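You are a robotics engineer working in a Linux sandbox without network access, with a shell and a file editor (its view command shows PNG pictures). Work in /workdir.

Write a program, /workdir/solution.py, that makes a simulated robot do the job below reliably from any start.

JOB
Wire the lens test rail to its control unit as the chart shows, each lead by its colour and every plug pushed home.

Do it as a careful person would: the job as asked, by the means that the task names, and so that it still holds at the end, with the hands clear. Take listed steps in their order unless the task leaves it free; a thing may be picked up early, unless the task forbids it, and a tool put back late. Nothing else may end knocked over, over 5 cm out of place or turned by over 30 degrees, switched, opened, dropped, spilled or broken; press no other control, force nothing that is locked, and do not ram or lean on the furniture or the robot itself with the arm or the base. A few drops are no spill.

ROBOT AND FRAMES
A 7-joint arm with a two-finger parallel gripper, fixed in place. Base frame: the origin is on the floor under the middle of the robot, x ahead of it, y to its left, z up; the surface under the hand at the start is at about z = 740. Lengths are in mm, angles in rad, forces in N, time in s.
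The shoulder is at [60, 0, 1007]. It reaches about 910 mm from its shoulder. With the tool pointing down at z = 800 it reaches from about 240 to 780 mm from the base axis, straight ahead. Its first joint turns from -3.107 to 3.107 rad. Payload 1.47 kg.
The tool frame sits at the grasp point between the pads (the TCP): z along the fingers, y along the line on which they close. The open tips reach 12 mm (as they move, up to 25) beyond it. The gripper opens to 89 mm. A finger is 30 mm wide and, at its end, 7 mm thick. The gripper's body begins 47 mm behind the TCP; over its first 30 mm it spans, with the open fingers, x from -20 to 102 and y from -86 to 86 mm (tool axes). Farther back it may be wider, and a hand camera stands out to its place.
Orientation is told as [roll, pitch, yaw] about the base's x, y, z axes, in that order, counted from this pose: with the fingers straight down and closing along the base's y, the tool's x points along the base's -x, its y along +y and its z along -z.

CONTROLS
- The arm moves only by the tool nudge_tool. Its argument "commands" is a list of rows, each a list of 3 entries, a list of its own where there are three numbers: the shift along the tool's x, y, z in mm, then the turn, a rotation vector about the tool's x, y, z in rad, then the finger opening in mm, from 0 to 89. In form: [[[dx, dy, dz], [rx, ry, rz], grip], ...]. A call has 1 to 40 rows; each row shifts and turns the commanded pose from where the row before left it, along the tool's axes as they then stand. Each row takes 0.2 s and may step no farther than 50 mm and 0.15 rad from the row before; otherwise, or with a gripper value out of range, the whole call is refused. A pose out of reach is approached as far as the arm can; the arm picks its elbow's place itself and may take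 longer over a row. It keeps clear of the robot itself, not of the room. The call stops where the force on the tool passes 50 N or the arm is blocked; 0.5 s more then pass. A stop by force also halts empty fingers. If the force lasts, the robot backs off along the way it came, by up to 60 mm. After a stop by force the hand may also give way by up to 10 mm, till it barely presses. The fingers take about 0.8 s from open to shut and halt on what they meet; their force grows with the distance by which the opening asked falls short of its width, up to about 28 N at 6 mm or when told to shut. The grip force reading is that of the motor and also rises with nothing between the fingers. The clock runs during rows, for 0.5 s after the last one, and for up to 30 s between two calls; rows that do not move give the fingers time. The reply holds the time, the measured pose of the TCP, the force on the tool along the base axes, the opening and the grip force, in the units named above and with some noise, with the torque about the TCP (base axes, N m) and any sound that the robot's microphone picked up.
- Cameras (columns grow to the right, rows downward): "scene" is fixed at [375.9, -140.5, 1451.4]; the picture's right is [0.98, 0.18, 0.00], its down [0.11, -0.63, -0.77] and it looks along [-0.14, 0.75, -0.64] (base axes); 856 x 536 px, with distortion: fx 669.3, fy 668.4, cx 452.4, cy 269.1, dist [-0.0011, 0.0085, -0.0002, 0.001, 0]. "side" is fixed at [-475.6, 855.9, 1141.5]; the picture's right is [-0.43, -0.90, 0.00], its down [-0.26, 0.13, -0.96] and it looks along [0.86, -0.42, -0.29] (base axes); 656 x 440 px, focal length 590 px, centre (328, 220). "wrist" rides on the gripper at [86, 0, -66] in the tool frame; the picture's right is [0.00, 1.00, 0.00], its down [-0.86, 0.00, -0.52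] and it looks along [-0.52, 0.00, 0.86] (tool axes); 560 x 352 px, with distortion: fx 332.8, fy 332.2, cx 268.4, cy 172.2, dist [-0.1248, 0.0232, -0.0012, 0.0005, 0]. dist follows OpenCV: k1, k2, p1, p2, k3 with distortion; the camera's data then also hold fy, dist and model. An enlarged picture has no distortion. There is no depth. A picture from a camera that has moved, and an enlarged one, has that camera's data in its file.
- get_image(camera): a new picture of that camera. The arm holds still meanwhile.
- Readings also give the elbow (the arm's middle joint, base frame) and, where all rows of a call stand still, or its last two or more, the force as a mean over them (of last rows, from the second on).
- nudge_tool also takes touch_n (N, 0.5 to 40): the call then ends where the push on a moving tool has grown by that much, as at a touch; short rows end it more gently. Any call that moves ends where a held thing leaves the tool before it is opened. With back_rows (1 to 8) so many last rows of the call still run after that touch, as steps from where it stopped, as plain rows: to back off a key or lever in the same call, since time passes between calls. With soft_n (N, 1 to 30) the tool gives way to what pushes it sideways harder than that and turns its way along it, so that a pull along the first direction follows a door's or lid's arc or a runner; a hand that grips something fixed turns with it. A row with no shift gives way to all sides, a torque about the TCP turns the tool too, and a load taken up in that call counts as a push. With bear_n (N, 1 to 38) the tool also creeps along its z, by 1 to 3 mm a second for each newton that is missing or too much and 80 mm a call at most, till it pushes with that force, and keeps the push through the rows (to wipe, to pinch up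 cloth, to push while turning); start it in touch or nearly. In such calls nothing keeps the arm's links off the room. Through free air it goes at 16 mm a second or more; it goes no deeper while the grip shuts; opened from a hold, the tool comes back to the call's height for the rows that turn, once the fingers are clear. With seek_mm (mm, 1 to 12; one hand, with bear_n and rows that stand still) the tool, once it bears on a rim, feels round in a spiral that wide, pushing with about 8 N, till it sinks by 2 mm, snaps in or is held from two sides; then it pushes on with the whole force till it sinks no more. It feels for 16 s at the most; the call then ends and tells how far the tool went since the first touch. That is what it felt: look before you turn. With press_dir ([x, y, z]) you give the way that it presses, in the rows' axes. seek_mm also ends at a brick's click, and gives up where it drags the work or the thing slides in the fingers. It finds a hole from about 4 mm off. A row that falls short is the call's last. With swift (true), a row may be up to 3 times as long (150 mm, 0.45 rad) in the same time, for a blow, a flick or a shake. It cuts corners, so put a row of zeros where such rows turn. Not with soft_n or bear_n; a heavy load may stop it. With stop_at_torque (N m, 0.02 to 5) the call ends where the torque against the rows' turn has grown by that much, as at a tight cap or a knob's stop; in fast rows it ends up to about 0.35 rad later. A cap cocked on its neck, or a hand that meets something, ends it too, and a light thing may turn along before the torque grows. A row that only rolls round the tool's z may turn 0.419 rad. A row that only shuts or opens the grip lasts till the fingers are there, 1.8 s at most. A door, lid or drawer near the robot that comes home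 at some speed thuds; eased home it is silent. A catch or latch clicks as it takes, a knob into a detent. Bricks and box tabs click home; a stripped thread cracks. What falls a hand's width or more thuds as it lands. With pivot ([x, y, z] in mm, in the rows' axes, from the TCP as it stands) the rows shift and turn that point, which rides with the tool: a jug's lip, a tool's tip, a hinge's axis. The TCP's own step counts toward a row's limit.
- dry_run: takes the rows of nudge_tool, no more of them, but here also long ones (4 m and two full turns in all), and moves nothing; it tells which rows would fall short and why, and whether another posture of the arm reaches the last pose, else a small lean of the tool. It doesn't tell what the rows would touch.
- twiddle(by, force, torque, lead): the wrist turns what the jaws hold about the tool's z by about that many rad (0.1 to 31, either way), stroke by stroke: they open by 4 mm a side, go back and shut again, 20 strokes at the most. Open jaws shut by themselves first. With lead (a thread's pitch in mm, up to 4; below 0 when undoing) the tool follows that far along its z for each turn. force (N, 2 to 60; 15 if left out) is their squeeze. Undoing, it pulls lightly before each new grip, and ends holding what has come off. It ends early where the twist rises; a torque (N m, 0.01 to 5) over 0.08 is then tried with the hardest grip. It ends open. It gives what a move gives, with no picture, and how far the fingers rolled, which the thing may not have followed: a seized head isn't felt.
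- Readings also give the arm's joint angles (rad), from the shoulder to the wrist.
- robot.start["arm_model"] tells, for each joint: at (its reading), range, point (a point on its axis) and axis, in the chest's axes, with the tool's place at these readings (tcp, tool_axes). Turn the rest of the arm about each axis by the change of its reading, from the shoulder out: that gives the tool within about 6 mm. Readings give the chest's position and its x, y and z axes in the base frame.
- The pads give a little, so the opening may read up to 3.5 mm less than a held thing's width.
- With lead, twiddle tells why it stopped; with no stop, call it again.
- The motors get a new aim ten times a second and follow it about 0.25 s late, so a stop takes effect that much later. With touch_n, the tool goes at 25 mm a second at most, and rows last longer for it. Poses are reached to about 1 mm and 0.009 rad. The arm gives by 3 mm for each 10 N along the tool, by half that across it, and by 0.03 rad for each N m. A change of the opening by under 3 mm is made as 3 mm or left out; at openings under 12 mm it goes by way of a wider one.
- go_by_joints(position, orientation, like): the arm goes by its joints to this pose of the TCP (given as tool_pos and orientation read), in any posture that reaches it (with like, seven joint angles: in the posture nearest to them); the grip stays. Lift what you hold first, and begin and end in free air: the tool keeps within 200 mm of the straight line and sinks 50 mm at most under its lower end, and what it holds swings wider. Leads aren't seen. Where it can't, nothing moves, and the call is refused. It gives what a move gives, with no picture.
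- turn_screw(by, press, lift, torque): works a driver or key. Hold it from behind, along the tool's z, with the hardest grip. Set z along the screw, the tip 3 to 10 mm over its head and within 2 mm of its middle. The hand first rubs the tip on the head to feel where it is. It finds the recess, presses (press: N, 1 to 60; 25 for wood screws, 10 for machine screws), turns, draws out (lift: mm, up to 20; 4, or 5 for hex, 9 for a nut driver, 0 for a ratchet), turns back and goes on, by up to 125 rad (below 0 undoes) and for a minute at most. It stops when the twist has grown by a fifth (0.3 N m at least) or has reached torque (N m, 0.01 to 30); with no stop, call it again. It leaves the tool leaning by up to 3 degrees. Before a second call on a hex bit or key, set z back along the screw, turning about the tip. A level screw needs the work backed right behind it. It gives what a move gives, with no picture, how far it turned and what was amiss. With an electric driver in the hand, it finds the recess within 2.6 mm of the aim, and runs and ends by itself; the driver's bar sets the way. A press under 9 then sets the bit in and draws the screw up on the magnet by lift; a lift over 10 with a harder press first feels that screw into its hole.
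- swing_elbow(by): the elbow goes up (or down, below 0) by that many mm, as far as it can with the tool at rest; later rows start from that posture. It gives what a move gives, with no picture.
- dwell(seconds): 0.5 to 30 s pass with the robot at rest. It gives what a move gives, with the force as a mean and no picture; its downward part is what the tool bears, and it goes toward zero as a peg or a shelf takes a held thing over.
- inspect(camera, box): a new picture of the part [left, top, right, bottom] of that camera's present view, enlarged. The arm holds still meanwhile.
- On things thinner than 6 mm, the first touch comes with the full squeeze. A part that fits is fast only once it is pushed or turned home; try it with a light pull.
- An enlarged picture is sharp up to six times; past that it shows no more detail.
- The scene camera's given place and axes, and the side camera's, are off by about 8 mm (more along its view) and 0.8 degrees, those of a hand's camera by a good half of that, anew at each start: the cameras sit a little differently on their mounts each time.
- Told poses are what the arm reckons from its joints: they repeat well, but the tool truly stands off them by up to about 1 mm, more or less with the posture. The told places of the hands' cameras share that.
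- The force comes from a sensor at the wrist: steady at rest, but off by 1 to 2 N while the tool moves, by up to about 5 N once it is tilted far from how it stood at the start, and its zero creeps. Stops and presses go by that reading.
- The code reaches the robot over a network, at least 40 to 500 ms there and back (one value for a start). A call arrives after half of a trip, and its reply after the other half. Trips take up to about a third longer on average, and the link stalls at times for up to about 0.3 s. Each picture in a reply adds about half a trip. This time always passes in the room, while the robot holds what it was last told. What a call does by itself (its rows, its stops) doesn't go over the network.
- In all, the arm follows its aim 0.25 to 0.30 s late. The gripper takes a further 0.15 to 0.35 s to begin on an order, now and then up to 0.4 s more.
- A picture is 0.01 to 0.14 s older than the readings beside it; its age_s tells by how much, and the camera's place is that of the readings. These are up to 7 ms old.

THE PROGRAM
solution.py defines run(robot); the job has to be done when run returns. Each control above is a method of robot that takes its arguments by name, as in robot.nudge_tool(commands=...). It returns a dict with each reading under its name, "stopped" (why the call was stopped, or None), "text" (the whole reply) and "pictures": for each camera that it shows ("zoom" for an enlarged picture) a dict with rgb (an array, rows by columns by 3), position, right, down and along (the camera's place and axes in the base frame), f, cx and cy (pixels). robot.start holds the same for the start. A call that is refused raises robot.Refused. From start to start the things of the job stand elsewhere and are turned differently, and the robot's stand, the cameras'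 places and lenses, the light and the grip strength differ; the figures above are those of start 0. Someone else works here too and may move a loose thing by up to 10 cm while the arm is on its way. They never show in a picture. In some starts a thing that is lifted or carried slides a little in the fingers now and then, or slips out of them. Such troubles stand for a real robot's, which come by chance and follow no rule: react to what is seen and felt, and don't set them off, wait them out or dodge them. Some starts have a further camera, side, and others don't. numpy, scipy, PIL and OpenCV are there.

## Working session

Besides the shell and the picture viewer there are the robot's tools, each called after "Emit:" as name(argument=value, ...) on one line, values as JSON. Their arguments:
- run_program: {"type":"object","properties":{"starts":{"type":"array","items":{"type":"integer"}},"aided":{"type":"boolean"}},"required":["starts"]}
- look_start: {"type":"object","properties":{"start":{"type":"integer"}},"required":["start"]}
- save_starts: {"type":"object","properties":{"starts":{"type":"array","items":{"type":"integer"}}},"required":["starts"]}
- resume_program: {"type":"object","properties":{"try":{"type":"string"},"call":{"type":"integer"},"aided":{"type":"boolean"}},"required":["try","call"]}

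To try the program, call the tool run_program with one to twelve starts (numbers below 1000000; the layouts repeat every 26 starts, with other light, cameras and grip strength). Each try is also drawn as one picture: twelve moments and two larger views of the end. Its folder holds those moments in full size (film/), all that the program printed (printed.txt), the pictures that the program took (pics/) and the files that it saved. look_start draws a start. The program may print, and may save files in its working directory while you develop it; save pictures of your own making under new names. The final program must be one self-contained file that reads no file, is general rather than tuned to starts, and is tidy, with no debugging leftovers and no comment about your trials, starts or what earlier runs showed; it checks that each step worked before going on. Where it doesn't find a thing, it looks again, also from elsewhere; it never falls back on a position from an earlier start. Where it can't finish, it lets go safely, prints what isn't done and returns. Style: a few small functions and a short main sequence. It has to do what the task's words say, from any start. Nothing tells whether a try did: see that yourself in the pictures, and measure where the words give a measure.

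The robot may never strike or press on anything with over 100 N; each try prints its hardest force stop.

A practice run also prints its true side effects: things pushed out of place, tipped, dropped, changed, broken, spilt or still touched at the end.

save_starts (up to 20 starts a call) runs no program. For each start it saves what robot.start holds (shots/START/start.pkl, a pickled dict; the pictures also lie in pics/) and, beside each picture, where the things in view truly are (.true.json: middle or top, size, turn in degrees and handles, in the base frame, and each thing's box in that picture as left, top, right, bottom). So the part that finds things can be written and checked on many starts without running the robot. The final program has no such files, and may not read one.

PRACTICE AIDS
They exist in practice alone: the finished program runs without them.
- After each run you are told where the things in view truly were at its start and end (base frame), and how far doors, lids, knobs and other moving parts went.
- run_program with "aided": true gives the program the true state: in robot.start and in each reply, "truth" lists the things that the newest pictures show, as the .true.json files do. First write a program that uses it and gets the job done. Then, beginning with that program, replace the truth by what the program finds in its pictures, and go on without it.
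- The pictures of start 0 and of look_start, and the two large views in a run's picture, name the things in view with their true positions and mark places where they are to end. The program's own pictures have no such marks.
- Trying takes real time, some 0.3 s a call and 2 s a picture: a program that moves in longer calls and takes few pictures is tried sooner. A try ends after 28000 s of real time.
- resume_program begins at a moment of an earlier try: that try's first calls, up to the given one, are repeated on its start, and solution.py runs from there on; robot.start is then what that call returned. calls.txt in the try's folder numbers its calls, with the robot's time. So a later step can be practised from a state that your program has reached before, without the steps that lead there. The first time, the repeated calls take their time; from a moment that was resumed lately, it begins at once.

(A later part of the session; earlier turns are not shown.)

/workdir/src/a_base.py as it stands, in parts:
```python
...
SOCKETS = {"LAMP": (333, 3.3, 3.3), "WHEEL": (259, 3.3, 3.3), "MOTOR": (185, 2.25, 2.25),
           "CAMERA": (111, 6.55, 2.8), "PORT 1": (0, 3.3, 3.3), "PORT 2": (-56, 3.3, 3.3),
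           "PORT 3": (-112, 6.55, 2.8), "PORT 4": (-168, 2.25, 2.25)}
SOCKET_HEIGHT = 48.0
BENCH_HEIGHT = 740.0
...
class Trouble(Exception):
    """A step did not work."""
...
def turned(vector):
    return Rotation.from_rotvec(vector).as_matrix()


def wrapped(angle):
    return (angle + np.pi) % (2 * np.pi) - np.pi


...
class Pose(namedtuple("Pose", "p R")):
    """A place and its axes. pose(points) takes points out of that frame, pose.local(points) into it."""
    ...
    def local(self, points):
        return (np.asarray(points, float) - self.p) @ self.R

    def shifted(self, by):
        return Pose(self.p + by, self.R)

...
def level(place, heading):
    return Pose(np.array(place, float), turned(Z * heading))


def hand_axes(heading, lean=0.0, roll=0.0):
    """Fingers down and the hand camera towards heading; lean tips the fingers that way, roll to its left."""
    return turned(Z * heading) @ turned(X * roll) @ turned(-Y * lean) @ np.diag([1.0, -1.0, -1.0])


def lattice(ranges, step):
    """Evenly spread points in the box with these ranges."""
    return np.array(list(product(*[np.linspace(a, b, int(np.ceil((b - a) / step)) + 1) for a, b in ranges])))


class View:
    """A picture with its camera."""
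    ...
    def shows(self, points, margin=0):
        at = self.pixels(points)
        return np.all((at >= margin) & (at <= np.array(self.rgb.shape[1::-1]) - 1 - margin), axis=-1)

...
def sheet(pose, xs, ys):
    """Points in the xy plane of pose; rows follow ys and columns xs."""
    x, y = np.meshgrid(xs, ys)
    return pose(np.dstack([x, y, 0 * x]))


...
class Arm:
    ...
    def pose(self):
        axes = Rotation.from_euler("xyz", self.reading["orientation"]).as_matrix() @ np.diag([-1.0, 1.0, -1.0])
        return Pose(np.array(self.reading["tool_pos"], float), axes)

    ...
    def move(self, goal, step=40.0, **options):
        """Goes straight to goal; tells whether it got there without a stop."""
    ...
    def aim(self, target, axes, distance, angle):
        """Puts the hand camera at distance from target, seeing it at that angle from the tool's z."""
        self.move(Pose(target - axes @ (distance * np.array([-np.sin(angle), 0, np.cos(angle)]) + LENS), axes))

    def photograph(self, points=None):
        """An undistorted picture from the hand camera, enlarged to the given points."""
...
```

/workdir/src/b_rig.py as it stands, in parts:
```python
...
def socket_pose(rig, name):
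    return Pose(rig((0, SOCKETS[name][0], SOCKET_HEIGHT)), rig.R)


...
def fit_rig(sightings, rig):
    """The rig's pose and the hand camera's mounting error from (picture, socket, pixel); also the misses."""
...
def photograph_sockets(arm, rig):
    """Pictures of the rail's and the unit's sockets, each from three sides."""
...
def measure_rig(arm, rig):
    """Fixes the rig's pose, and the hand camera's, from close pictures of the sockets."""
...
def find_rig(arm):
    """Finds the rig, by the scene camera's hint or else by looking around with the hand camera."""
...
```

```bash
cd /workdir && ls && cat src/a_base.py
```

```text
coarse.py
e1.py
e2.py
e3.py
e4.py
e5.py
e6.py
fix_coarse.pkl
kin.py
lib0.py
m.py
mont.py
mont2.py
pics
runs
shape.py
shots
solution.py
src
start0
tri0.py
tri1.py
view
"""Wires the lens test rail to its control unit. Lengths in mm, angles in rad, forces in N."""
from collections import namedtuple
from itertools import product

import cv2
import numpy as np
from scipy.optimize import least_squares
from scipy.spatial.transform import Rotation

# The chart: each lead's colour and the two sockets that it joins.
CHART = {"yellow": ("WHEEL", "PORT 1"), "red": ("LAMP", "PORT 2"),
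         "white": ("CAMERA", "PORT 3"), "blue": ("MOTOR", "PORT 4")}

# The rig's frame: origin on the bench under PORT 1, x into the sockets' face, y to the left, z up.
# Each socket: its y and half the width and height of its opening.
SOCKETS = {"LAMP": (333, 3.3, 3.3), "WHEEL": (259, 3.3, 3.3), "MOTOR": (185, 2.25, 2.25),
           "CAMERA": (111, 6.55, 2.8), "PORT 1": (0, 3.3, 3.3), "PORT 2": (-56, 3.3, 3.3),
           "PORT 3": (-112, 6.55, 2.8), "PORT 4": (-168, 2.25, 2.25)}
SOCKET_HEIGHT = 48.0
BENCH_HEIGHT = 740.0
# How the rig looks from afar: boxes (x, y and z ranges) and their colours.
PALE, BENCH, NAVY = (200, 200, 195), (40, 95, 100), (35, 70, 100)
RIG_LOOKS = [((8, 8), (-190, 22), (98, 98), PALE), ((122, 122), (-190, 22), (98, 98), PALE),
             ((0, 0), (-190, 22), (14, 90), PALE), ((0, 0), (91, 131), (38, 68), PALE),
             ((0, 0), (165, 205), (38, 68), (105, 105, 115)), ((0, 0), (239, 279), (38, 68), (50, 50, 55)),
             ((0, 0), (313, 353), (38, 68), NAVY), ((10, 10), (313, 353), (80, 115), NAVY),
             ((-25, -12), (-220, 380), (0, 0), BENCH), ((-10, 40), (-240, -225), (0, 0), BENCH),
             ((-10, 30), (400, 410), (0, 0), BENCH)]

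SHOULDER = np.array([60.0, 0.0, 1007.0])
LENS = np.array([86.0, 0.0, -66.0])
X, Y, Z = np.eye(3)


class Trouble(Exception):
    """A step did not work."""


# ---------------------------------------------------------------- geometry

def turned(vector):
    return Rotation.from_rotvec(vector).as_matrix()


def wrapped(angle):
    return (angle + np.pi) % (2 * np.pi) - np.pi


def bearing(vector):
    return np.arctan2(vector[1], vector[0])


class Pose(namedtuple("Pose", "p R")):
    """A place and its axes. pose(points) takes points out of that frame, pose.local(points) into it."""

    def __call__(self, points):
        return np.asarray(points, float) @ self.R.T + self.p

    def local(self, points):
        return (np.asarray(points, float) - self.p) @ self.R

    def shifted(self, by):
        return Pose(self.p + by, self.R)

    @property
    def heading(self):
        return bearing(self.R[:, 0])


def level(place, heading):
    return Pose(np.array(place, float), turned(Z * heading))


def hand_axes(heading, lean=0.0, roll=0.0):
    """Fingers down and the hand camera towards heading; lean tips the fingers that way, roll to its left."""
    return turned(Z * heading) @ turned(X * roll) @ turned(-Y * lean) @ np.diag([1.0, -1.0, -1.0])


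def lattice(ranges, step):
    """Evenly spread points in the box with these ranges."""
    return np.array(list(product(*[np.linspace(a, b, int(np.ceil((b - a) / step)) + 1) for a, b in ranges])))


class View:
    """A picture with its camera."""

    def __init__(self, data, mount_error=np.zeros(6)):
        self.data, self.rgb = data, data["rgb"]
        axes = np.array([data["right"], data["down"], data["along"]], float).T
        self.camera = Pose(data["position"] + axes @ mount_error[:3], axes @ turned(mount_error[3:]))

    def pixels(self, points):
        c = self.camera.local(points)
        return c[..., :2] / np.maximum(c[..., 2:], 1) * self.data["f"] + (self.data["cx"], self.data["cy"])

    def shows(self, points, margin=0):
        at = self.pixels(points)
        return np.all((at >= margin) & (at <= np.array(self.rgb.shape[1::-1]) - 1 - margin), axis=-1)

    def sample(self, points, image=None):
        """The picture's values at a two-dimensional array of points in space."""
        image = self.rgb if image is None else image
        return cv2.remap(image.astype(np.float32), self.pixels(points).astype(np.float32), None, cv2.INTER_LINEAR)


def sheet(pose, xs, ys):
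    """Points in the xy plane of pose; rows follow ys and columns xs."""
    x, y = np.meshgrid(xs, ys)
    return pose(np.dstack([x, y, 0 * x]))


# ---------------------------------------------------------------- the arm

class Arm:
    def __init__(self, robot):
        self.robot, self.reading, self.opening = robot, robot.start, 89.0
        self.mount_error = np.zeros(6)
        self.wrist = robot.start["pictures"]["wrist"]
        self.lens_axes = self.pose.R.T @ View(self.wrist).camera.R

    @property
    def pose(self):
        axes = Rotation.from_euler("xyz", self.reading["orientation"]).as_matrix() @ np.diag([-1.0, 1.0, -1.0])
        return Pose(np.array(self.reading["tool_pos"], float), axes)

    @property
    def force(self):
        return np.array(self.reading["contact_force"], float)

    def send(self, steps, **options):
        """Runs (shift, turn) steps in the tool's axes; tells whether all of them ran."""
        rows = [[list(map(float, shift)), list(map(float, turn)), float(self.opening)] for shift, turn in steps]
        for first in range(0, len(rows), 40):
            self.reading = self.robot.nudge_tool(commands=rows[first:first + 40], **options)
            if self.reading["stopped"]:
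                return False
        return True

    def hold(self, rows=2, **options):
        return self.send([(0 * X, 0 * X)] * rows, **options)

    def grip(self, opening):
        self.opening = opening
        self.hold(1)
        return self.reading["width"]

    def swing(self, goal):
        """The turn about the vertical that leads to goal within the range of the last joint."""
        now = self.pose
        out, goal_out = bearing(now.p - SHOULDER), bearing(goal.p - SHOULDER)
        joint = -self.reading["joint angles"][6]
        twist = joint + wrapped(now.heading - out - joint)
        goal_twist = twist + wrapped(goal.heading - goal_out - twist)
        if abs(goal_twist) > max(np.pi + 0.3, abs(twist) + 0.05):
            goal_twist = wrapped(goal_twist)
        return goal_twist - twist + wrapped(goal_out - out)

    def move(self, goal, step=40.0, **options):
        """Goes straight to goal; tells whether it got there without a stop."""
        start, swing = self.pose, self.swing(goal)
        tilt = Rotation.from_matrix(start.R.T @ turned(-Z * swing) @ goal.R).as_rotvec()
        turn = (abs(swing) + np.linalg.norm(tilt)) / min(0.14, 0.04 + step / 300)
        count = int(np.ceil(max(np.linalg.norm(goal.p - start.p) / step, turn, 1)))
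        axes = [turned(Z * swing * t) @ start.R @ turned(tilt * t) for t in np.linspace(0, 1, count + 1)]
        steps = [(a.T @ (goal.p - start.p) / count, Rotation.from_matrix(a.T @ b).as_rotvec())
                 for a, b in zip(axes, axes[1:])]
        return self.send(steps + [(0 * X, 0 * X)], **options)

    def raise_elbow(self, place):
        """Goes to place through free air, into the posture with the elbow up and the wrist in mid range."""
        out = bearing(place - SHOULDER)
        self.reading = self.robot.go_by_joints(position=list(map(float, place)),
                                               orientation=[0.0, 0.0, float(wrapped(out + np.pi))],
                                               like=[float(out), 0.0, 0.0, 1.9, 0.0, 1.2, 0.0])

    def aim(self, target, axes, distance, angle):
        """Puts the hand camera at distance from target, seeing it at that angle from the tool's z."""
        self.move(Pose(target - axes @ (distance * np.array([-np.sin(angle), 0, np.cos(angle)]) + LENS), axes))

    def photograph(self, points=None):
        """An undistorted picture from the hand camera, enlarged to the given points."""
        size = np.array(self.wrist["rgb"].shape[1::-1])
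        low, high = 0 * size, size
        if points is not None:
            c = Pose(self.pose(LENS), self.pose.R @ self.lens_axes).local(points)
            at = np.clip(c[:, :2] / np.maximum(c[:, 2:], 1), -1, 1)
            at *= 1 + self.wrist.get("dist", [0])[0] * (at ** 2).sum(1, keepdims=True)
            at = at * self.wrist["f"] + (self.wrist["cx"], self.wrist["cy"])
            low, high = np.clip(at.min(0), 0, size - 40), np.clip(at.max(0), 40, size)
        reply = self.robot.inspect(camera="wrist", box=[int(v) for v in (*low, *high)])
        return View(reply["pictures"]["zoom"], self.mount_error)
```

```bash
cd /workdir && cat src/b_rig.py && cat src/t1.py && cat m.py && ls runs && ls runs/011_start0 runs/011_start0/pics
```

```text
# ---------------------------------------------------------------- finding the rig

def rough_rig(view, near=None):
    """The rig's pose that best fits the picture's colours, and how well (1 is perfect)."""
    parts = [(lattice(box, 24), colour) for *box, colour in RIG_LOOKS]
    points = np.vstack([p for p, _ in parts])
    colours = np.log(np.vstack([np.tile(colour, (len(p), 1)) for p, colour in parts]))
    colours = (colours - colours.mean(0)).ravel()
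    image = np.log(cv2.GaussianBlur(view.rgb.astype(np.float32), (0, 0), 1.5) + 8) - 4

    def scores(guesses):
        out = []
        for part in np.array_split(guesses, len(guesses) // 2000 + 1):
            axes = turned(part[:, 2:] * Z).transpose(0, 2, 1)
            seen = view.sample(points @ axes + (part * (1, 1, 0) + Z * BENCH_HEIGHT)[:, None], image)
            seen = (seen - seen.mean(1, keepdims=True)).reshape(len(part), -1)
            out.append(seen @ colours / (np.linalg.norm(seen, axis=1) + 1) / np.linalg.norm(colours))
        return np.concatenate(out)

    if near is None:
        places = [p for p in lattice([(-900, 900)] * 2, 20)
                  if 400 < np.hypot(*p) < 850 and view.shows([*p, BENCH_HEIGHT])]
        guesses = np.array([(*p, bearing(p) + a) for p in places for a in np.arange(-0.8, 0.81, 0.08)] or [0 * X])
    else:
        guesses = lattice([(-8, 8), (-8, 8), (-4, 4)], 1) * (10, 10, 0.035) + (*near.p[:2], near.heading)
    for step in (10, 5, 2.5, 1.2, 0.6):
        best = guesses[np.argsort(-scores(guesses))[:12]]
        guesses = (best[:, None] + lattice([(-1, 1)] * 3, 1) * (step, step, step / 250)).reshape(-1, 3)
    fit = scores(guesses)
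    x, y, heading = guesses[fit.argmax()]
    return level((x, y, BENCH_HEIGHT), heading), fit.max()


def socket_pose(rig, name):
    return Pose(rig((0, SOCKETS[name][0], SOCKET_HEIGHT)), rig.R)


def spot_socket(view, rig, name, reach):
    """The pixel of a socket's dark opening within reach of its expected place, or None."""
    _, wide, high = SOCKETS[name]
    face = Pose(socket_pose(rig, name).p, rig.R @ np.column_stack([Y, Z, X]))
    step, half = 0.2, 9
    span = np.arange(-half - reach, half + reach + step / 2, step)
    points = sheet(face, span, span)
    grey = np.log(view.sample(points).mean(2) + 10)
    x, y = np.meshgrid(*[np.arange(-half, half + step / 2, step)] * 2)
    edge = np.hypot(x, y) - wide if wide == high else np.maximum(abs(x) - wide, abs(y) - high)
    rim = np.float32(edge > 0.1) * (edge < 0.9)
    core = np.float32(edge < -0.1) * (edge > -1.6)
    sectors = [rim * side for side in (x > abs(y), -x > abs(y), y > abs(x), -y > abs(x))]
    lifts = [cv2.matchTemplate(grey, np.float32(s / s.sum() - core / core.sum()), cv2.TM_CCORR) for s in sectors]
    score = np.mean(lifts, 0) * (np.min(lifts, 0) > 0.03)
    row, column = np.unravel_index(score.argmax(), score.shape)
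    place = points[row + len(x) // 2, column + len(x) // 2]
    return view.pixels(place) if score.max() > 0.12 and view.shows(place, 12) else None


def fit_rig(sightings, rig):
    """The rig's pose and the hand camera's mounting error from (picture, socket, pixel); also the misses."""
    def misses(x):
        out = []
        for data, name, pixel in sightings:
            view, place = View(data, x[4:]), socket_pose(level(x[:3], x[3]), name).p
            out.append((view.pixels(place) - pixel) * view.camera.local(place)[2] / data["f"])
        return np.array(out)

    def residuals(x):
        return np.r_[misses(x).ravel() / 0.3, (x[2] - BENCH_HEIGHT) / 4, x[4:7] / 6, x[7:] / 0.012]

    x = np.r_[rig.p, rig.heading, np.zeros(6)]
    for loss in ("soft_l1", "cauchy"):
        x = least_squares(residuals, x, loss=loss, x_scale="jac").x
    return level(x[:3], x[3]), x[4:], np.linalg.norm(misses(x), axis=1)


def photograph_sockets(arm, rig):
    """Pictures of the rail's and the unit's sockets, each from three sides."""
    views = []
    for side, y in ((1, -84), (1, 222), (0, 222), (0, -84), (-1, -84), (-1, 222)):
        axes = hand_axes(rig.heading + side * 1.2, 0.45 if side else 0.62, -side * 0.45)
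        arm.aim(rig((0, y, SOCKET_HEIGHT)), axes, 250, 0.3 if side else 0.17)
        views.append(arm.photograph(rig(lattice([(0, 0), (y - 130, y + 130), (25, 75)], 65))))
    return views


def measure_rig(arm, rig):
    """Fixes the rig's pose, and the hand camera's, from close pictures of the sockets."""
    pictures = [view.data for view in photograph_sockets(arm, rig)]
    error = arm.mount_error
    for reach in (16, 6, 2):
        sightings = [(data, name, spot_socket(View(data, error), rig, name, reach))
                     for data in pictures for name in SOCKETS if View(data, error).shows(socket_pose(rig, name).p)]
        sightings = [s for s in sightings if s[2] is not None]
        if len(sightings) < 10:
            raise Trouble("too few sockets seen")
        rig, error, misses = fit_rig(sightings, rig)
        print("fit", len(sightings), (misses < 0.7).sum(), np.median(misses).round(2), rig.p.round(2), round(np.degrees(rig.heading), 2), error.round(4)) #DEBUG
    if (misses < 0.7).sum() < 12:
        raise Trouble("the sockets seen do not fit the rig")
    arm.mount_error = error
    return rig


def find_rig(arm):
    """Finds the rig, by the scene camera's hint or else by looking around with the hand camera."""
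    hint, fit = rough_rig(View(arm.robot.start["pictures"]["scene"]))
    first = bearing(arm.pose.p - SHOULDER)
    bearings = [bearing(hint((0, 70, 0)) - SHOULDER)] * 2 * int(fit > 0.6) + [first + a for a in (0, -0.6, 0.6, -1.2, 1.2)]
    for out in bearings:
        try:
            place = level(SHOULDER + 75 * Z, out)((380, 0, 0))
            arm.raise_elbow(place)
            arm.move(Pose(place, hand_axes(out, 0.65)))
            rig, fit = rough_rig(arm.photograph())
            print("rough", hint.p.round(), np.degrees(hint.heading).round(1), rig.p.round(1), np.degrees(rig.heading).round(1), fit) #DEBUG
            if fit > 0.6:
                return measure_rig(arm, rig)
        except (Trouble, arm.robot.Refused) as trouble:
            print("Looking for the rig again:", trouble)
    raise Trouble("the rail and its control unit were not found")


def run(robot):
    import time, pickle
    t0=time.time()
    arm=Arm(robot)
    rig=find_rig(arm)
    print(arm.reading['joint angles'],arm.reading['clock'],time.time()-t0)
    arm.move(arm.pose.shifted(Z*100))
    arm.aim(rig((-15,65,0)),hand_axes(rig.heading,0.1),400,0.1)
    ov=arm.photograph()
    print(arm.reading['joint angles'],arm.reading['clock'],time.time()-t0)
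    r=robot.get_image(camera='wrist')
    T=[t for t in r.get('truth',[]) if 'plug' in t['name']]
    for t in T: print(t['name'],rig.local(t['centre']).round(1),round(np.degrees(wrapped(np.radians(t['yaw']+90)-rig.heading))))
    close=[]
    for t in T[::2]:
        c=np.array(t['centre']); h=np.radians(t['yaw']+90)
        arm.aim(c,hand_axes(h,0.3),215,0.3)
        close.append((arm.photograph(level(c,h)(lattice([(-75,45),(-60,60),(0,0)],200))).data,t))
        print(arm.reading['joint angles'],arm.reading['stopped'])
    pickle.dump(dict(rig=(rig.p,rig.R),err=arm.mount_error,ov=ov.data,truth=T,close=close),open('data.pkl','wb'))
    print(time.time()-t0)
import sys,cv2,numpy as np
def mont(files,out,cols=3,sc=1.0):
    ims=[cv2.imread(f) if isinstance(f,str) else f for f in files]
    ims=[cv2.resize(i,None,fx=sc,fy=sc,interpolation=cv2.INTER_AREA if sc<1 else cv2.INTER_CUBIC) for i in ims]
    H=max(i.shape[0] for i in ims);W=max(i.shape[1] for i in ims)
    M=np.zeros((H*((len(ims)+cols-1)//cols),W*cols,3),np.uint8)
    for j,im in enumerate(ims): M[j//cols*H:j//cols*H+im.shape[0],j%cols*W:j%cols*W+im.shape[1]]=im
    cv2.imwrite(out,M,[cv2.IMWRITE_JPEG_QUALITY,92] if out.endswith('jpg') else [])
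if __name__=='__main__': mont(sys.argv[3:],'/workdir/view/m.jpg',int(sys.argv[1]),float(sys.argv[2]))
002_start1
004_start0
005_start0
006_start0
007_start0
008_start0
009_start0
010_start0
011_start0
011_start12
runs/011_start0:
calls.txt
film
film.png
pics
printed.txt
solution.py

runs/011_start0/pics:
000_scene.json
000_scene.png
000_side.json
000_side.png
000_wrist.json
000_wrist.png
004_zoom.json
004_zoom.png
006_zoom.json
006_zoom.png
009_zoom.json
009_zoom.png
012_zoom.json
012_zoom.png
014_zoom.json
014_zoom.png
017_zoom.json
017_zoom.png
019_zoom.json
019_zoom.png
023_zoom.json
023_zoom.png
026_zoom.json
026_zoom.png
028_zoom.json
028_zoom.png
031_zoom.json
031_zoom.png
033_zoom.json
033_zoom.png
036_zoom.json
036_zoom.png
038_zoom.json
038_zoom.png
042_zoom.json
042_zoom.png
045_zoom.json
045_zoom.png
047_zoom.json
047_zoom.png
050_zoom.json
050_zoom.png
052_zoom.json
052_zoom.png
055_zoom.json
055_zoom.png
057_zoom.json
057_zoom.png
061_zoom.json
061_zoom.png
064_zoom.json
064_zoom.png
066_zoom.json
066_zoom.png
069_zoom.json
069_zoom.png
071_zoom.json
071_zoom.png
074_zoom.json
074_zoom.png
076_zoom.json
076_zoom.png
080_zoom.json
080_zoom.png
084_zoom.json
084_zoom.png
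```

```bash
cd /workdir && cat runs/011_start0/printed.txt | head -40; cat runs/011_start0/pics/006_zoom.json; python3 m.py 3 1 runs/011_start0/pics/{004,006,009,012,014,017,019}_zoom.png runs/011_start0/pics/000_scene.png
```

```text
rough [379. 534. 740.] 46.1 [383.7 540.  740. ] 43.0 0.7250571893622776
fit 12 4 1.41 [379.72 543.13 739.89] 40.58 [-2.2788e+00 -2.1685e+00  6.2561e+00 -1.0000e-04 -4.2000e-03  6.8200e-02]
fit 13 5 1.85 [379.49 542.95 740.55] 40.56 [-2.6366e+00 -1.6710e+00  6.4894e+00  2.2000e-03 -2.9000e-03  6.9300e-02]
fit 11 6 0.27 [379.2  542.65 741.54] 40.48 [ 1.20639e+01 -1.40790e+00  5.88300e+00  5.00000e-04 -6.17000e-02
  5.06000e-02]
Looking for the rig again: the sockets seen do not fit the rig
rough [379. 534. 740.] 46.1 [388.8 540.6 740. ] 45.0 0.7146565488240391
fit 10 3 5.97 [384.79 530.67 770.78] 41.85 [ 1.3617e+00  6.7848e+00 -2.9115e+00  1.0000e-03 -1.1000e-03  4.0500e-02]
Looking for the rig again: too few sockets seen
rough [379. 534. 740.] 46.1 [383.1 541.9 740. ] 42.3 0.6739306128329857
fit 11 4 0.79 [379.54 542.96 740.57] 40.62 [ 2.42121e+01 -1.10410e+00  2.51650e+00 -3.70000e-03 -1.08900e-01
  3.16000e-02]
fit 13 6 1.33 [379.47 542.91 740.14] 40.66 [ 1.18786e+01 -1.43500e+00  6.32670e+00  1.30000e-03 -6.05000e-02
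  4.81000e-02]
fit 11 6 0.18 [379.43 542.84 740.38] 40.63 [ 1.12739e+01 -1.72940e+00  6.02340e+00 -2.00000e-04 -5.83000e-02
  4.89000e-02]
Looking for the rig again: the sockets seen do not fit the rig
rough [379. 534. 740.] 46.1 [383.8 545.  740. ] 45.3 0.7304172782715945
Looking for the rig again: too few sockets seen
rough [379. 534. 740.] 46.1 [-261.3  280.7  740. ] 108.7 0.5691106977508773
rough [379. 534. 740.] 46.1 [568.1 -32.5 740. ] -47.4 0.5988499280476883
Looking for the rig again: it found no way there; nothing moved
Traceback (most recent call last):
  File "solution.py", line 320, in run
    rig=find_rig(arm)
  File "solution.py", line 313, in find_rig
    raise Trouble("the rail and its control unit were not found")
<run_path>.Trouble: the rail and its control unit were not found
{"position": [355.3, 405.6, 1010.9], "right": [0.8367, 0.3328, 0.4349], "down": [0.3331, -0.9397, 0.0785], "along": [0.4348, 0.0792, -0.8971], "f": 443.9, "cx": 279.1, "cy": 239.0, "age_s": 0.02}
```

View /workdir/view/m.jpg

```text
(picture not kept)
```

```bash
cd /workdir && python3 - <<'EOF'
import re
s=open('src/b_rig.py').read()
a=s.index('def spot_socket'); b=s.index('def fit_rig')
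s=s[:a]+'''def socket_spots(view, rig, name, reach):
    """Pixels and strengths of the spots that look most like this socket's opening, within reach of its place."""
    _, wide, high = SOCKETS[name]
    face = Pose(socket_pose(rig, name).p, rig.R @ np.column_stack([Y, Z, X]))
    step, half = 0.2, 9
    span = np.arange(-half - reach, half + reach + step / 2, step)
    points = sheet(face, span, span)
    grey = np.log(view.sample(points).mean(2) + 10)
    x, y = np.meshgrid(*[np.arange(-half, half + step / 2, step)] * 2)
    edge = np.hypot(x, y) - wide if wide == high else np.maximum(abs(x) - wide, abs(y) - high)
    rim = np.float32(edge > 0.1) * (edge < 0.9)
    core = np.float32(edge < -0.1) * (edge > -1.6)
    sectors = [rim * side for side in (x > abs(y), -x > abs(y), y > abs(x), -y > abs(x))]
    lifts = [cv2.matchTemplate(grey, np.float32(s / s.sum() - core / core.sum()), cv2.TM_CCORR) for s in sectors]
    score = np.mean(lifts, 0) * (np.min(lifts, 0) > 0.03)
    rows, columns = peaks(score, 0.12, 15, 6)
    places = points[rows + len(x) // 2, columns + len(x) // 2]
    shown = view.shows(places, 12)
    return view.pixels(places[shown]), score[rows, columns][shown]


def sockets_in(views, rig, reach):
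    """(view, socket, pixels, strengths) for each socket of which a view shows a likeness."""
    found = [(view, name, *socket_spots(view, rig, name, reach))
             for view in views for name in SOCKETS if view.shows(socket_pose(rig, name).p)]
    return [spots for spots in found if len(spots[2])]


def match_rig(views, rig):
    """The pose near rig that brings most sockets onto their likenesses."""
    guesses = lattice([(-12, 12)] * 3, 1) * (2, 2, 0.008)
    votes = np.zeros(len(guesses))
    for view, name, pixels, strengths in sockets_in(views, rig, 30):
        places = rig(turned(guesses[:, 2:] * Z) @ (0, SOCKETS[name][0], SOCKET_HEIGHT) + guesses * (1, 1, 0))
        off = np.linalg.norm(view.pixels(places)[:, None] - pixels, axis=2) * view.grain(places[0])
        votes += (np.minimum(strengths, 0.5) * np.exp(-(off / 4) ** 2)).max(1)
    x, y, turn = guesses[votes.argmax()]
    return level(rig((x, y, 0)), rig.heading + turn)


'''+s[b:]
a=s.index('def fit_rig'); b=s.index('def photograph_sockets')
s=s[:a]+'''def fit_rig(found, rig):
    """The rig's pose and the hand camera's mounting error that fit the sockets found; also the misses."""
    def misses(x):
        out = []
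        for view, name, pixels, _ in found:
            view, place = View(view.data, x[4:]), socket_pose(level(x[:3], x[3]), name).p
            out.append((view.pixels(place) - pixels[0]) * view.grain(place))
        return np.array(out)

    def residuals(x, scale):
        miss = misses(x) / 0.3
        miss /= (1 + (miss ** 2).sum(1, keepdims=True) / scale ** 2) ** 0.4
        return np.r_[miss.ravel(), (x[2] - BENCH_HEIGHT) / 2, x[4:7] / 5, x[7:] / 0.01]

    x = np.r_[rig.p, rig.heading, np.zeros(6)]
    for scale in (10, 4, 2):
        x = least_squares(residuals, x, args=(scale,), x_scale="jac").x
    return level(x[:3], x[3]), x[4:], np.linalg.norm(misses(x), axis=1)


'''+s[b:]
a=s.index('def measure_rig'); b=s.index('def find_rig')
s=s[:a]+'''def measure_rig(views, rig):
    """The rig's pose and the hand camera's mounting error, from close pictures of the sockets."""
    rig = match_rig(views, rig)
    for reach in (7, 3, 1.5):
        found = sockets_in(views, rig, reach)
        if len(found) < 10:
            raise Trouble("too few sockets seen")
        rig, error, misses = fit_rig(found, rig)
        views = [View(view.data, error) for view in views]
        print("fit", len(found), (misses < 0.7).sum(), np.median(misses).round(2), rig.p.round(2), round(np.degrees(rig.heading), 2), error.round(4)) #DEBUG
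    if (misses < 0.7).sum() < 12:
        raise Trouble("the sockets seen do not fit the rig")
    return rig, error


'''+s[b:]
s=s.replace("arm.move(Pose(place, hand_axes(out, 0.65)))","arm.move(Pose(place, hand_axes(out, 0.9)))")
s=s.replace("                return measure_rig(arm, rig)\n","                rig, arm.mount_error = measure_rig(photograph_sockets(arm, rig), rig)\n                return rig\n")
open('src/b_rig.py','w').write(s)
s=open('src/a_base.py').read()
s=s.replace('''    def sample(self, points''','''    def grain(self, point):
        """The size of a pixel at that point."""
        return self.camera.local(point)[2] / self.data["f"]

    def sample(self, points''')
s=s.replace('''# ---------------------------------------------------------------- the arm''','''def peaks(score, least, apart, most):
    """Rows and columns of the highest local maxima, the highest first."""
    score = np.float32(score)
    rows, columns = np.nonzero((score >= cv2.dilate(score, np.ones((apart, apart)))) & (score > least))
    order = np.argsort(-score[rows, columns])[:most]
    return rows[order], columns[order]


# ---------------------------------------------------------------- the arm''')
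open('src/a_base.py','w').write(s)
EOF
cat > dev.py <<'EOF'
import json,glob,pickle,sys,time,re
import numpy as np,cv2
np.set_printoptions(suppress=True,linewidth=200)
for _f in sorted(glob.glob('/workdir/src/[a-s]_*.py')): exec(compile(open(_f).read(),_f,'exec'))
from m import mont
def pic(f):
    d=json.load(open(f.replace('.png','.json'))); d['rgb']=cv2.imread(f)[...,::-1].copy(); return d
EOF
cat > x1.py <<'EOF'
from dev import *
for run in ('011_start0','011_start12'):
    fs=sorted(glob.glob(f'runs/{run}/pics/*_zoom.png'))
    txt=[l for l in open(f'runs/{run}/printed.txt') if l.startswith('rough')]
    for k in range(4):
        n=[float(v) for v in re.findall(r'-?\d+\.?\d*',txt[k])]
        rig=level(n[4:7],np.radians(n[7]))
        t=time.time()
        print(run,k,n[4:8])
        try: measure_rig([View(pic(f)) for f in fs[7*k+1:7*k+7]],rig)
        except Trouble as e: print(e)
        print(time.time()-t)
EOF
python3 x1.py
```

```text
011_start0 0 [383.7, 540.0, 740.0, 43.0]
fit 19 19 0.14 [374.63 537.86 740.41] 45.17 [ 0.1771 -1.1038  4.845   0.0024  0.0029 -0.0044]
fit 19 19 0.19 [374.67 537.86 740.39] 45.17 [-0.1332 -0.8164  4.9268  0.0036  0.0041 -0.0039]
fit 19 19 0.17 [374.59 537.83 740.49] 45.17 [ 0.1522 -1.064   4.7991  0.0024  0.0029 -0.0041]
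1.0986249446868896
011_start0 1 [388.8, 540.6, 740.0, 45.0]
fit 19 18 0.26 [374.65 537.85 740.58] 45.11 [-1.5439 -1.7069  4.5382  0.0003  0.0092 -0.0016]
fit 19 19 0.25 [374.63 537.78 740.68] 45.11 [-1.5418 -0.9655  4.4736  0.0031  0.0092 -0.0013]
fit 19 19 0.22 [374.57 537.76 740.76] 45.11 [-1.4668 -1.2657  4.3766  0.0017  0.0088 -0.0014]
1.17500638961792
011_start0 2 [383.1, 541.9, 740.0, 42.3]
fit 14 14 0.09 [374.82 538.11 740.09] 45.1 [-0.6868 -0.9634  5.2922  0.0039  0.0054 -0.0028]
fit 19 19 0.19 [374.73 537.95 740.14] 45.15 [-0.6719 -1.0804  5.4641  0.0032  0.0061 -0.0032]
fit 19 19 0.19 [374.76 538.   740.12] 45.16 [-0.3737 -0.9462  5.4701  0.0038  0.0049 -0.0036]
1.0282883644104004
011_start0 3 [383.8, 545.0, 740.0, 45.3]
fit 20 20 0.16 [374.72 537.98 740.27] 45.17 [-0.0009 -1.1428  5.1637  0.0025  0.0042 -0.0043]
fit 20 20 0.18 [374.77 538.03 740.16] 45.17 [ 0.372  -1.0176  5.2811  0.0033  0.0028 -0.0046]
fit 20 20 0.15 [374.8  538.04 740.13] 45.18 [ 0.0269 -0.8399  5.2668  0.0039  0.0042 -0.0043]
1.0677125453948975
011_start12 0 [603.1, 213.1, 740.0, -1.5]
fit 15 15 0.09 [594.26 213.93 739.69] -0.02 [-1.9007 -2.2794 -1.9905 -0.0061 -0.0005 -0.0031]
fit 20 20 0.16 [594.23 213.99 739.57] 0.02 [-2.8247 -2.2076 -1.7601 -0.0057  0.0026 -0.002 ]
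fit 20 20 0.14 [594.3  214.   739.49] 0.02 [-2.8693 -1.8141 -1.5746 -0.0039  0.0027 -0.0021]
1.0757617950439453
011_start12 1 [603.1, 213.1, 740.0, -1.5]
fit 13 13 0.08 [594.13 213.91 740.02] -0.06 [-2.5723 -1.9862 -2.1868 -0.0058  0.0019 -0.0017]
fit 20 20 0.15 [594.35 214.06 739.41] -0.01 [-2.3547 -2.2557 -1.491  -0.0059  0.0005 -0.0022]
fit 20 20 0.15 [594.41 214.05 739.32] -0.01 [-2.4975 -2.3454 -1.4265 -0.006   0.001  -0.0021]
1.195831537246704
011_start12 2 [-76.9, 434.4, 740.0, 147.3]
too few sockets seen
0.051542043685913086
011_start12 3 [595.0, 213.1, 740.0, -0.2]
too few sockets seen
0.23566985130310059
```

```bash
cd /workdir && cat runs/007_start0/calls.txt | cut -c1-150 | grep -n -i "inspect\|get_image" | head -60; ls runs/007_start0/pics/*.png | wc -l
```

```text
4:4 14.2 s get_image
5:5 14.8 s get_image
10:10 24.0 s inspect
13:13 30.4 s inspect
16:16 33.6 s get_image
31:31 56.2 s inspect
35:35 61.8 s inspect
39:39 71.9 s get_image
40:40 72.6 s get_image
45:45 81.7 s inspect
48:48 88.3 s inspect
51:51 91.5 s get_image
66:66 114.0 s inspect
70:70 119.6 s inspect
74:74 129.3 s get_image
75:75 129.9 s get_image
80:80 139.8 s inspect
83:83 146.2 s inspect
86:86 149.4 s get_image
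101:101 171.8 s inspect
105:105 177.3 s inspect
109:109 187.0 s get_image
110:110 187.7 s get_image
115:115 197.3 s inspect
118:118 203.2 s inspect
121:121 206.9 s get_image
136:136 229.4 s inspect
140:140 234.9 s inspect
31
```

```bash
cd /workdir && ls runs/007_start0/pics/*.png | tr '\n' ' '; P=runs/007_start0/pics; python3 m.py 3 1 $P/010_zoom.png $P/013_zoom.png $P/016_wrist.png $P/080_zoom.png $P/083_zoom.png $P/086_wrist.png $P/115_zoom.png $P/118_zoom.png $P/121_wrist.png
```

```text
runs/007_start0/pics/000_scene.png runs/007_start0/pics/000_side.png runs/007_start0/pics/000_wrist.png runs/007_start0/pics/005_scene.png runs/007_start0/pics/006_side.png runs/007_start0/pics/012_zoom.png runs/007_start0/pics/016_zoom.png runs/007_start0/pics/020_wrist.png runs/007_start0/pics/038_zoom.png runs/007_start0/pics/044_zoom.png runs/007_start0/pics/049_scene.png runs/007_start0/pics/050_side.png runs/007_start0/pics/056_zoom.png runs/007_start0/pics/060_zoom.png runs/007_start0/pics/064_wrist.png runs/007_start0/pics/082_zoom.png runs/007_start0/pics/087_zoom.png runs/007_start0/pics/092_scene.png runs/007_start0/pics/093_side.png runs/007_start0/pics/099_zoom.png runs/007_start0/pics/103_zoom.png runs/007_start0/pics/106_wrist.png runs/007_start0/pics/123_zoom.png runs/007_start0/pics/128_zoom.png runs/007_start0/pics/133_scene.png runs/007_start0/pics/134_side.png runs/007_start0/pics/139_zoom.png runs/007_start0/pics/143_zoom.png runs/007_start0/pics/146_wrist.png runs/007_start0/pics/163_zoom.png runs/007_start0/pics/168_zoom.png [ WARN:0@0.008] global loadsave.cpp:275 findDecoder imread_('runs/007_start0/pics/010_zoom.png'): can't open/read file: check file path/integrity
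[ WARN:0@0.008] global loadsave.cpp:275 findDecoder imread_('runs/007_start0/pics/013_zoom.png'): can't open/read file: check file path/integrity
[ WARN:0@0.008] global loadsave.cpp:275 findDecoder imread_('runs/007_start0/pics/016_wrist.png'): can't open/read file: check file path/integrity
[ WARN:0@0.008] global loadsave.cpp:275 findDecoder imread_('runs/007_start0/pics/080_zoom.png'): can't open/read file: check file path/integrity
[ WARN:0@0.008] global loadsave.cpp:275 findDecoder imread_('runs/007_start0/pics/083_zoom.png'): can't open/read file: check file path/integrity
[ WARN:0@0.008] global loadsave.cpp:275 findDecoder imread_('runs/007_start0/pics/086_wrist.png'): can't open/read file: check file path/integrity
[ WARN:0@0.008] global loadsave.cpp:275 findDecoder imread_('runs/007_start0/pics/115_zoom.png'): can't open/read file: check file path/integrity
[ WARN:0@0.008] global loadsave.cpp:275 findDecoder imread_('runs/007_start0/pics/118_zoom.png'): can't open/read file: check file path/integrity
[ WARN:0@0.008] global loadsave.cpp:275 findDecoder imread_('runs/007_start0/pics/121_wrist.png'): can't open/read file: check file path/integrity
Traceback (most recent call last):
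  File "/workdir/m.py", line 9, in <module>
    if __name__=='__main__': mont(sys.argv[3:],'/workdir/view/m.jpg',int(sys.argv[1]),float(sys.argv[2]))
                             ~~~~^^^^^^^^^^^^^^^^^^^^^^^^^^^^^^^^^^^^^^^^^^^^^^^^^^^^^^^^^^^^^^^^^^^^^^^^
  File "/workdir/m.py", line 4, in mont
    ims=[cv2.resize(i,None,fx=sc,fy=sc,interpolation=cv2.INTER_AREA if sc<1 else cv2.INTER_CUBIC) for i in ims]
         ~~~~~~~~~~^^^^^^^^^^^^^^^^^^^^^^^^^^^^^^^^^^^^^^^^^^^^^^^^^^^^^^^^^^^^^^^^^^^^^^^^^^^^^^
cv2.error: OpenCV(4.12.0) /io/opencv/modules/imgproc/src/resize.cpp:4208: error: (-215:Assertion failed) !ssize.empty() in function 'resize'
```

View /workdir/view/m.jpg

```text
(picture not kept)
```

```bash
cd /workdir && P=runs/007_start0/pics; python3 m.py 3 0.9 $P/012_zoom.png $P/016_zoom.png $P/020_wrist.png $P/099_zoom.png $P/103_zoom.png $P/106_wrist.png $P/139_zoom.png $P/143_zoom.png $P/146_wrist.png
```

```text
(no output)
```

View /workdir/view/m.jpg

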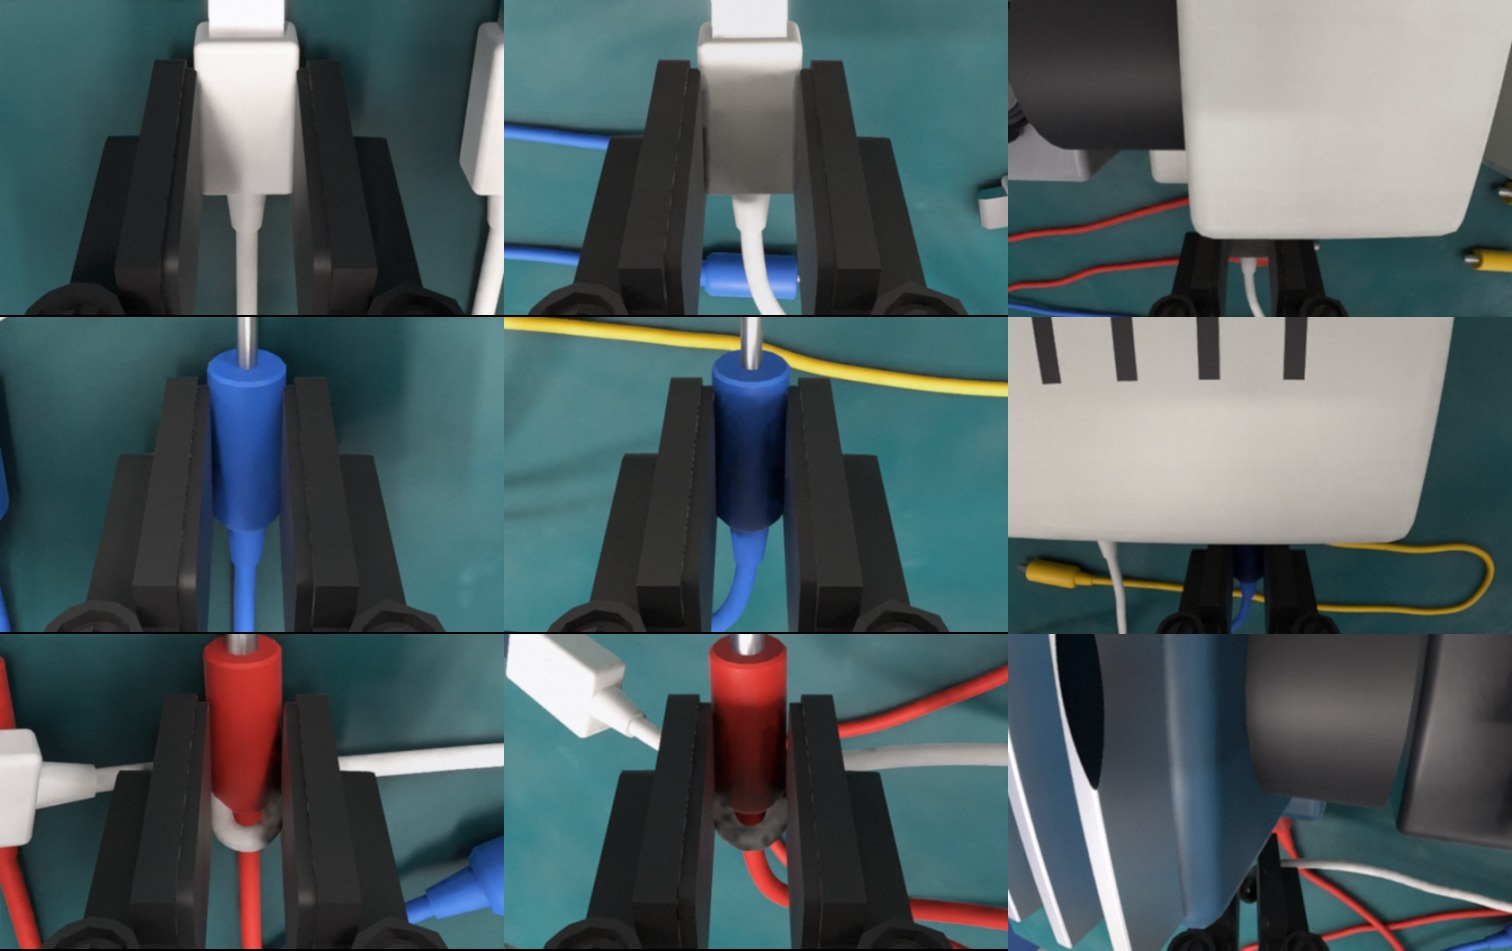

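```bash
cd /workdir && cat > src/t1.py <<'EOF'


def run(robot):
    import time, pickle
    t0=time.time()
    arm=Arm(robot)
    rig=find_rig(arm)
    print(arm.reading['joint angles'],arm.reading['clock'],time.time()-t0)
    arm.move(arm.pose.shifted(Z*100))
    arm.aim(rig((-90,65,0)),hand_axes(rig.heading,0.25),420,0.25)
    ov=arm.photograph()
    print(arm.reading['joint angles'],arm.reading['clock'],time.time()-t0)
    r=robot.get_image(camera='wrist')
    T=[t for t in r.get('truth',[]) if 'plug' in t['name']]
    for t in T: print(t['name'],rig.local(t['centre']).round(1),round(np.degrees(wrapped(np.radians(t['yaw']+90)-rig.heading))))
    close=[]
    for t in T[::2]:
        c=np.array(t['centre']); h=np.radians(t['yaw']+90)
        arm.aim(c,hand_axes(h,0.25),250,0.25)
        close.append((arm.photograph(level(c,h)(lattice([(-75,45),(-60,60),(0,0)],200))).data,t))
        print(arm.reading['joint angles'],arm.reading['stopped'])
    pickle.dump(dict(rig=(rig.p,rig.R),err=arm.mount_error,ov=ov.data,truth=T,close=close),open('data.pkl','wb'))
    print(time.time()-t0)
EOF
cat src/a_base.py src/b_rig.py src/t1.py > solution.py
```

```text
(no output)
```

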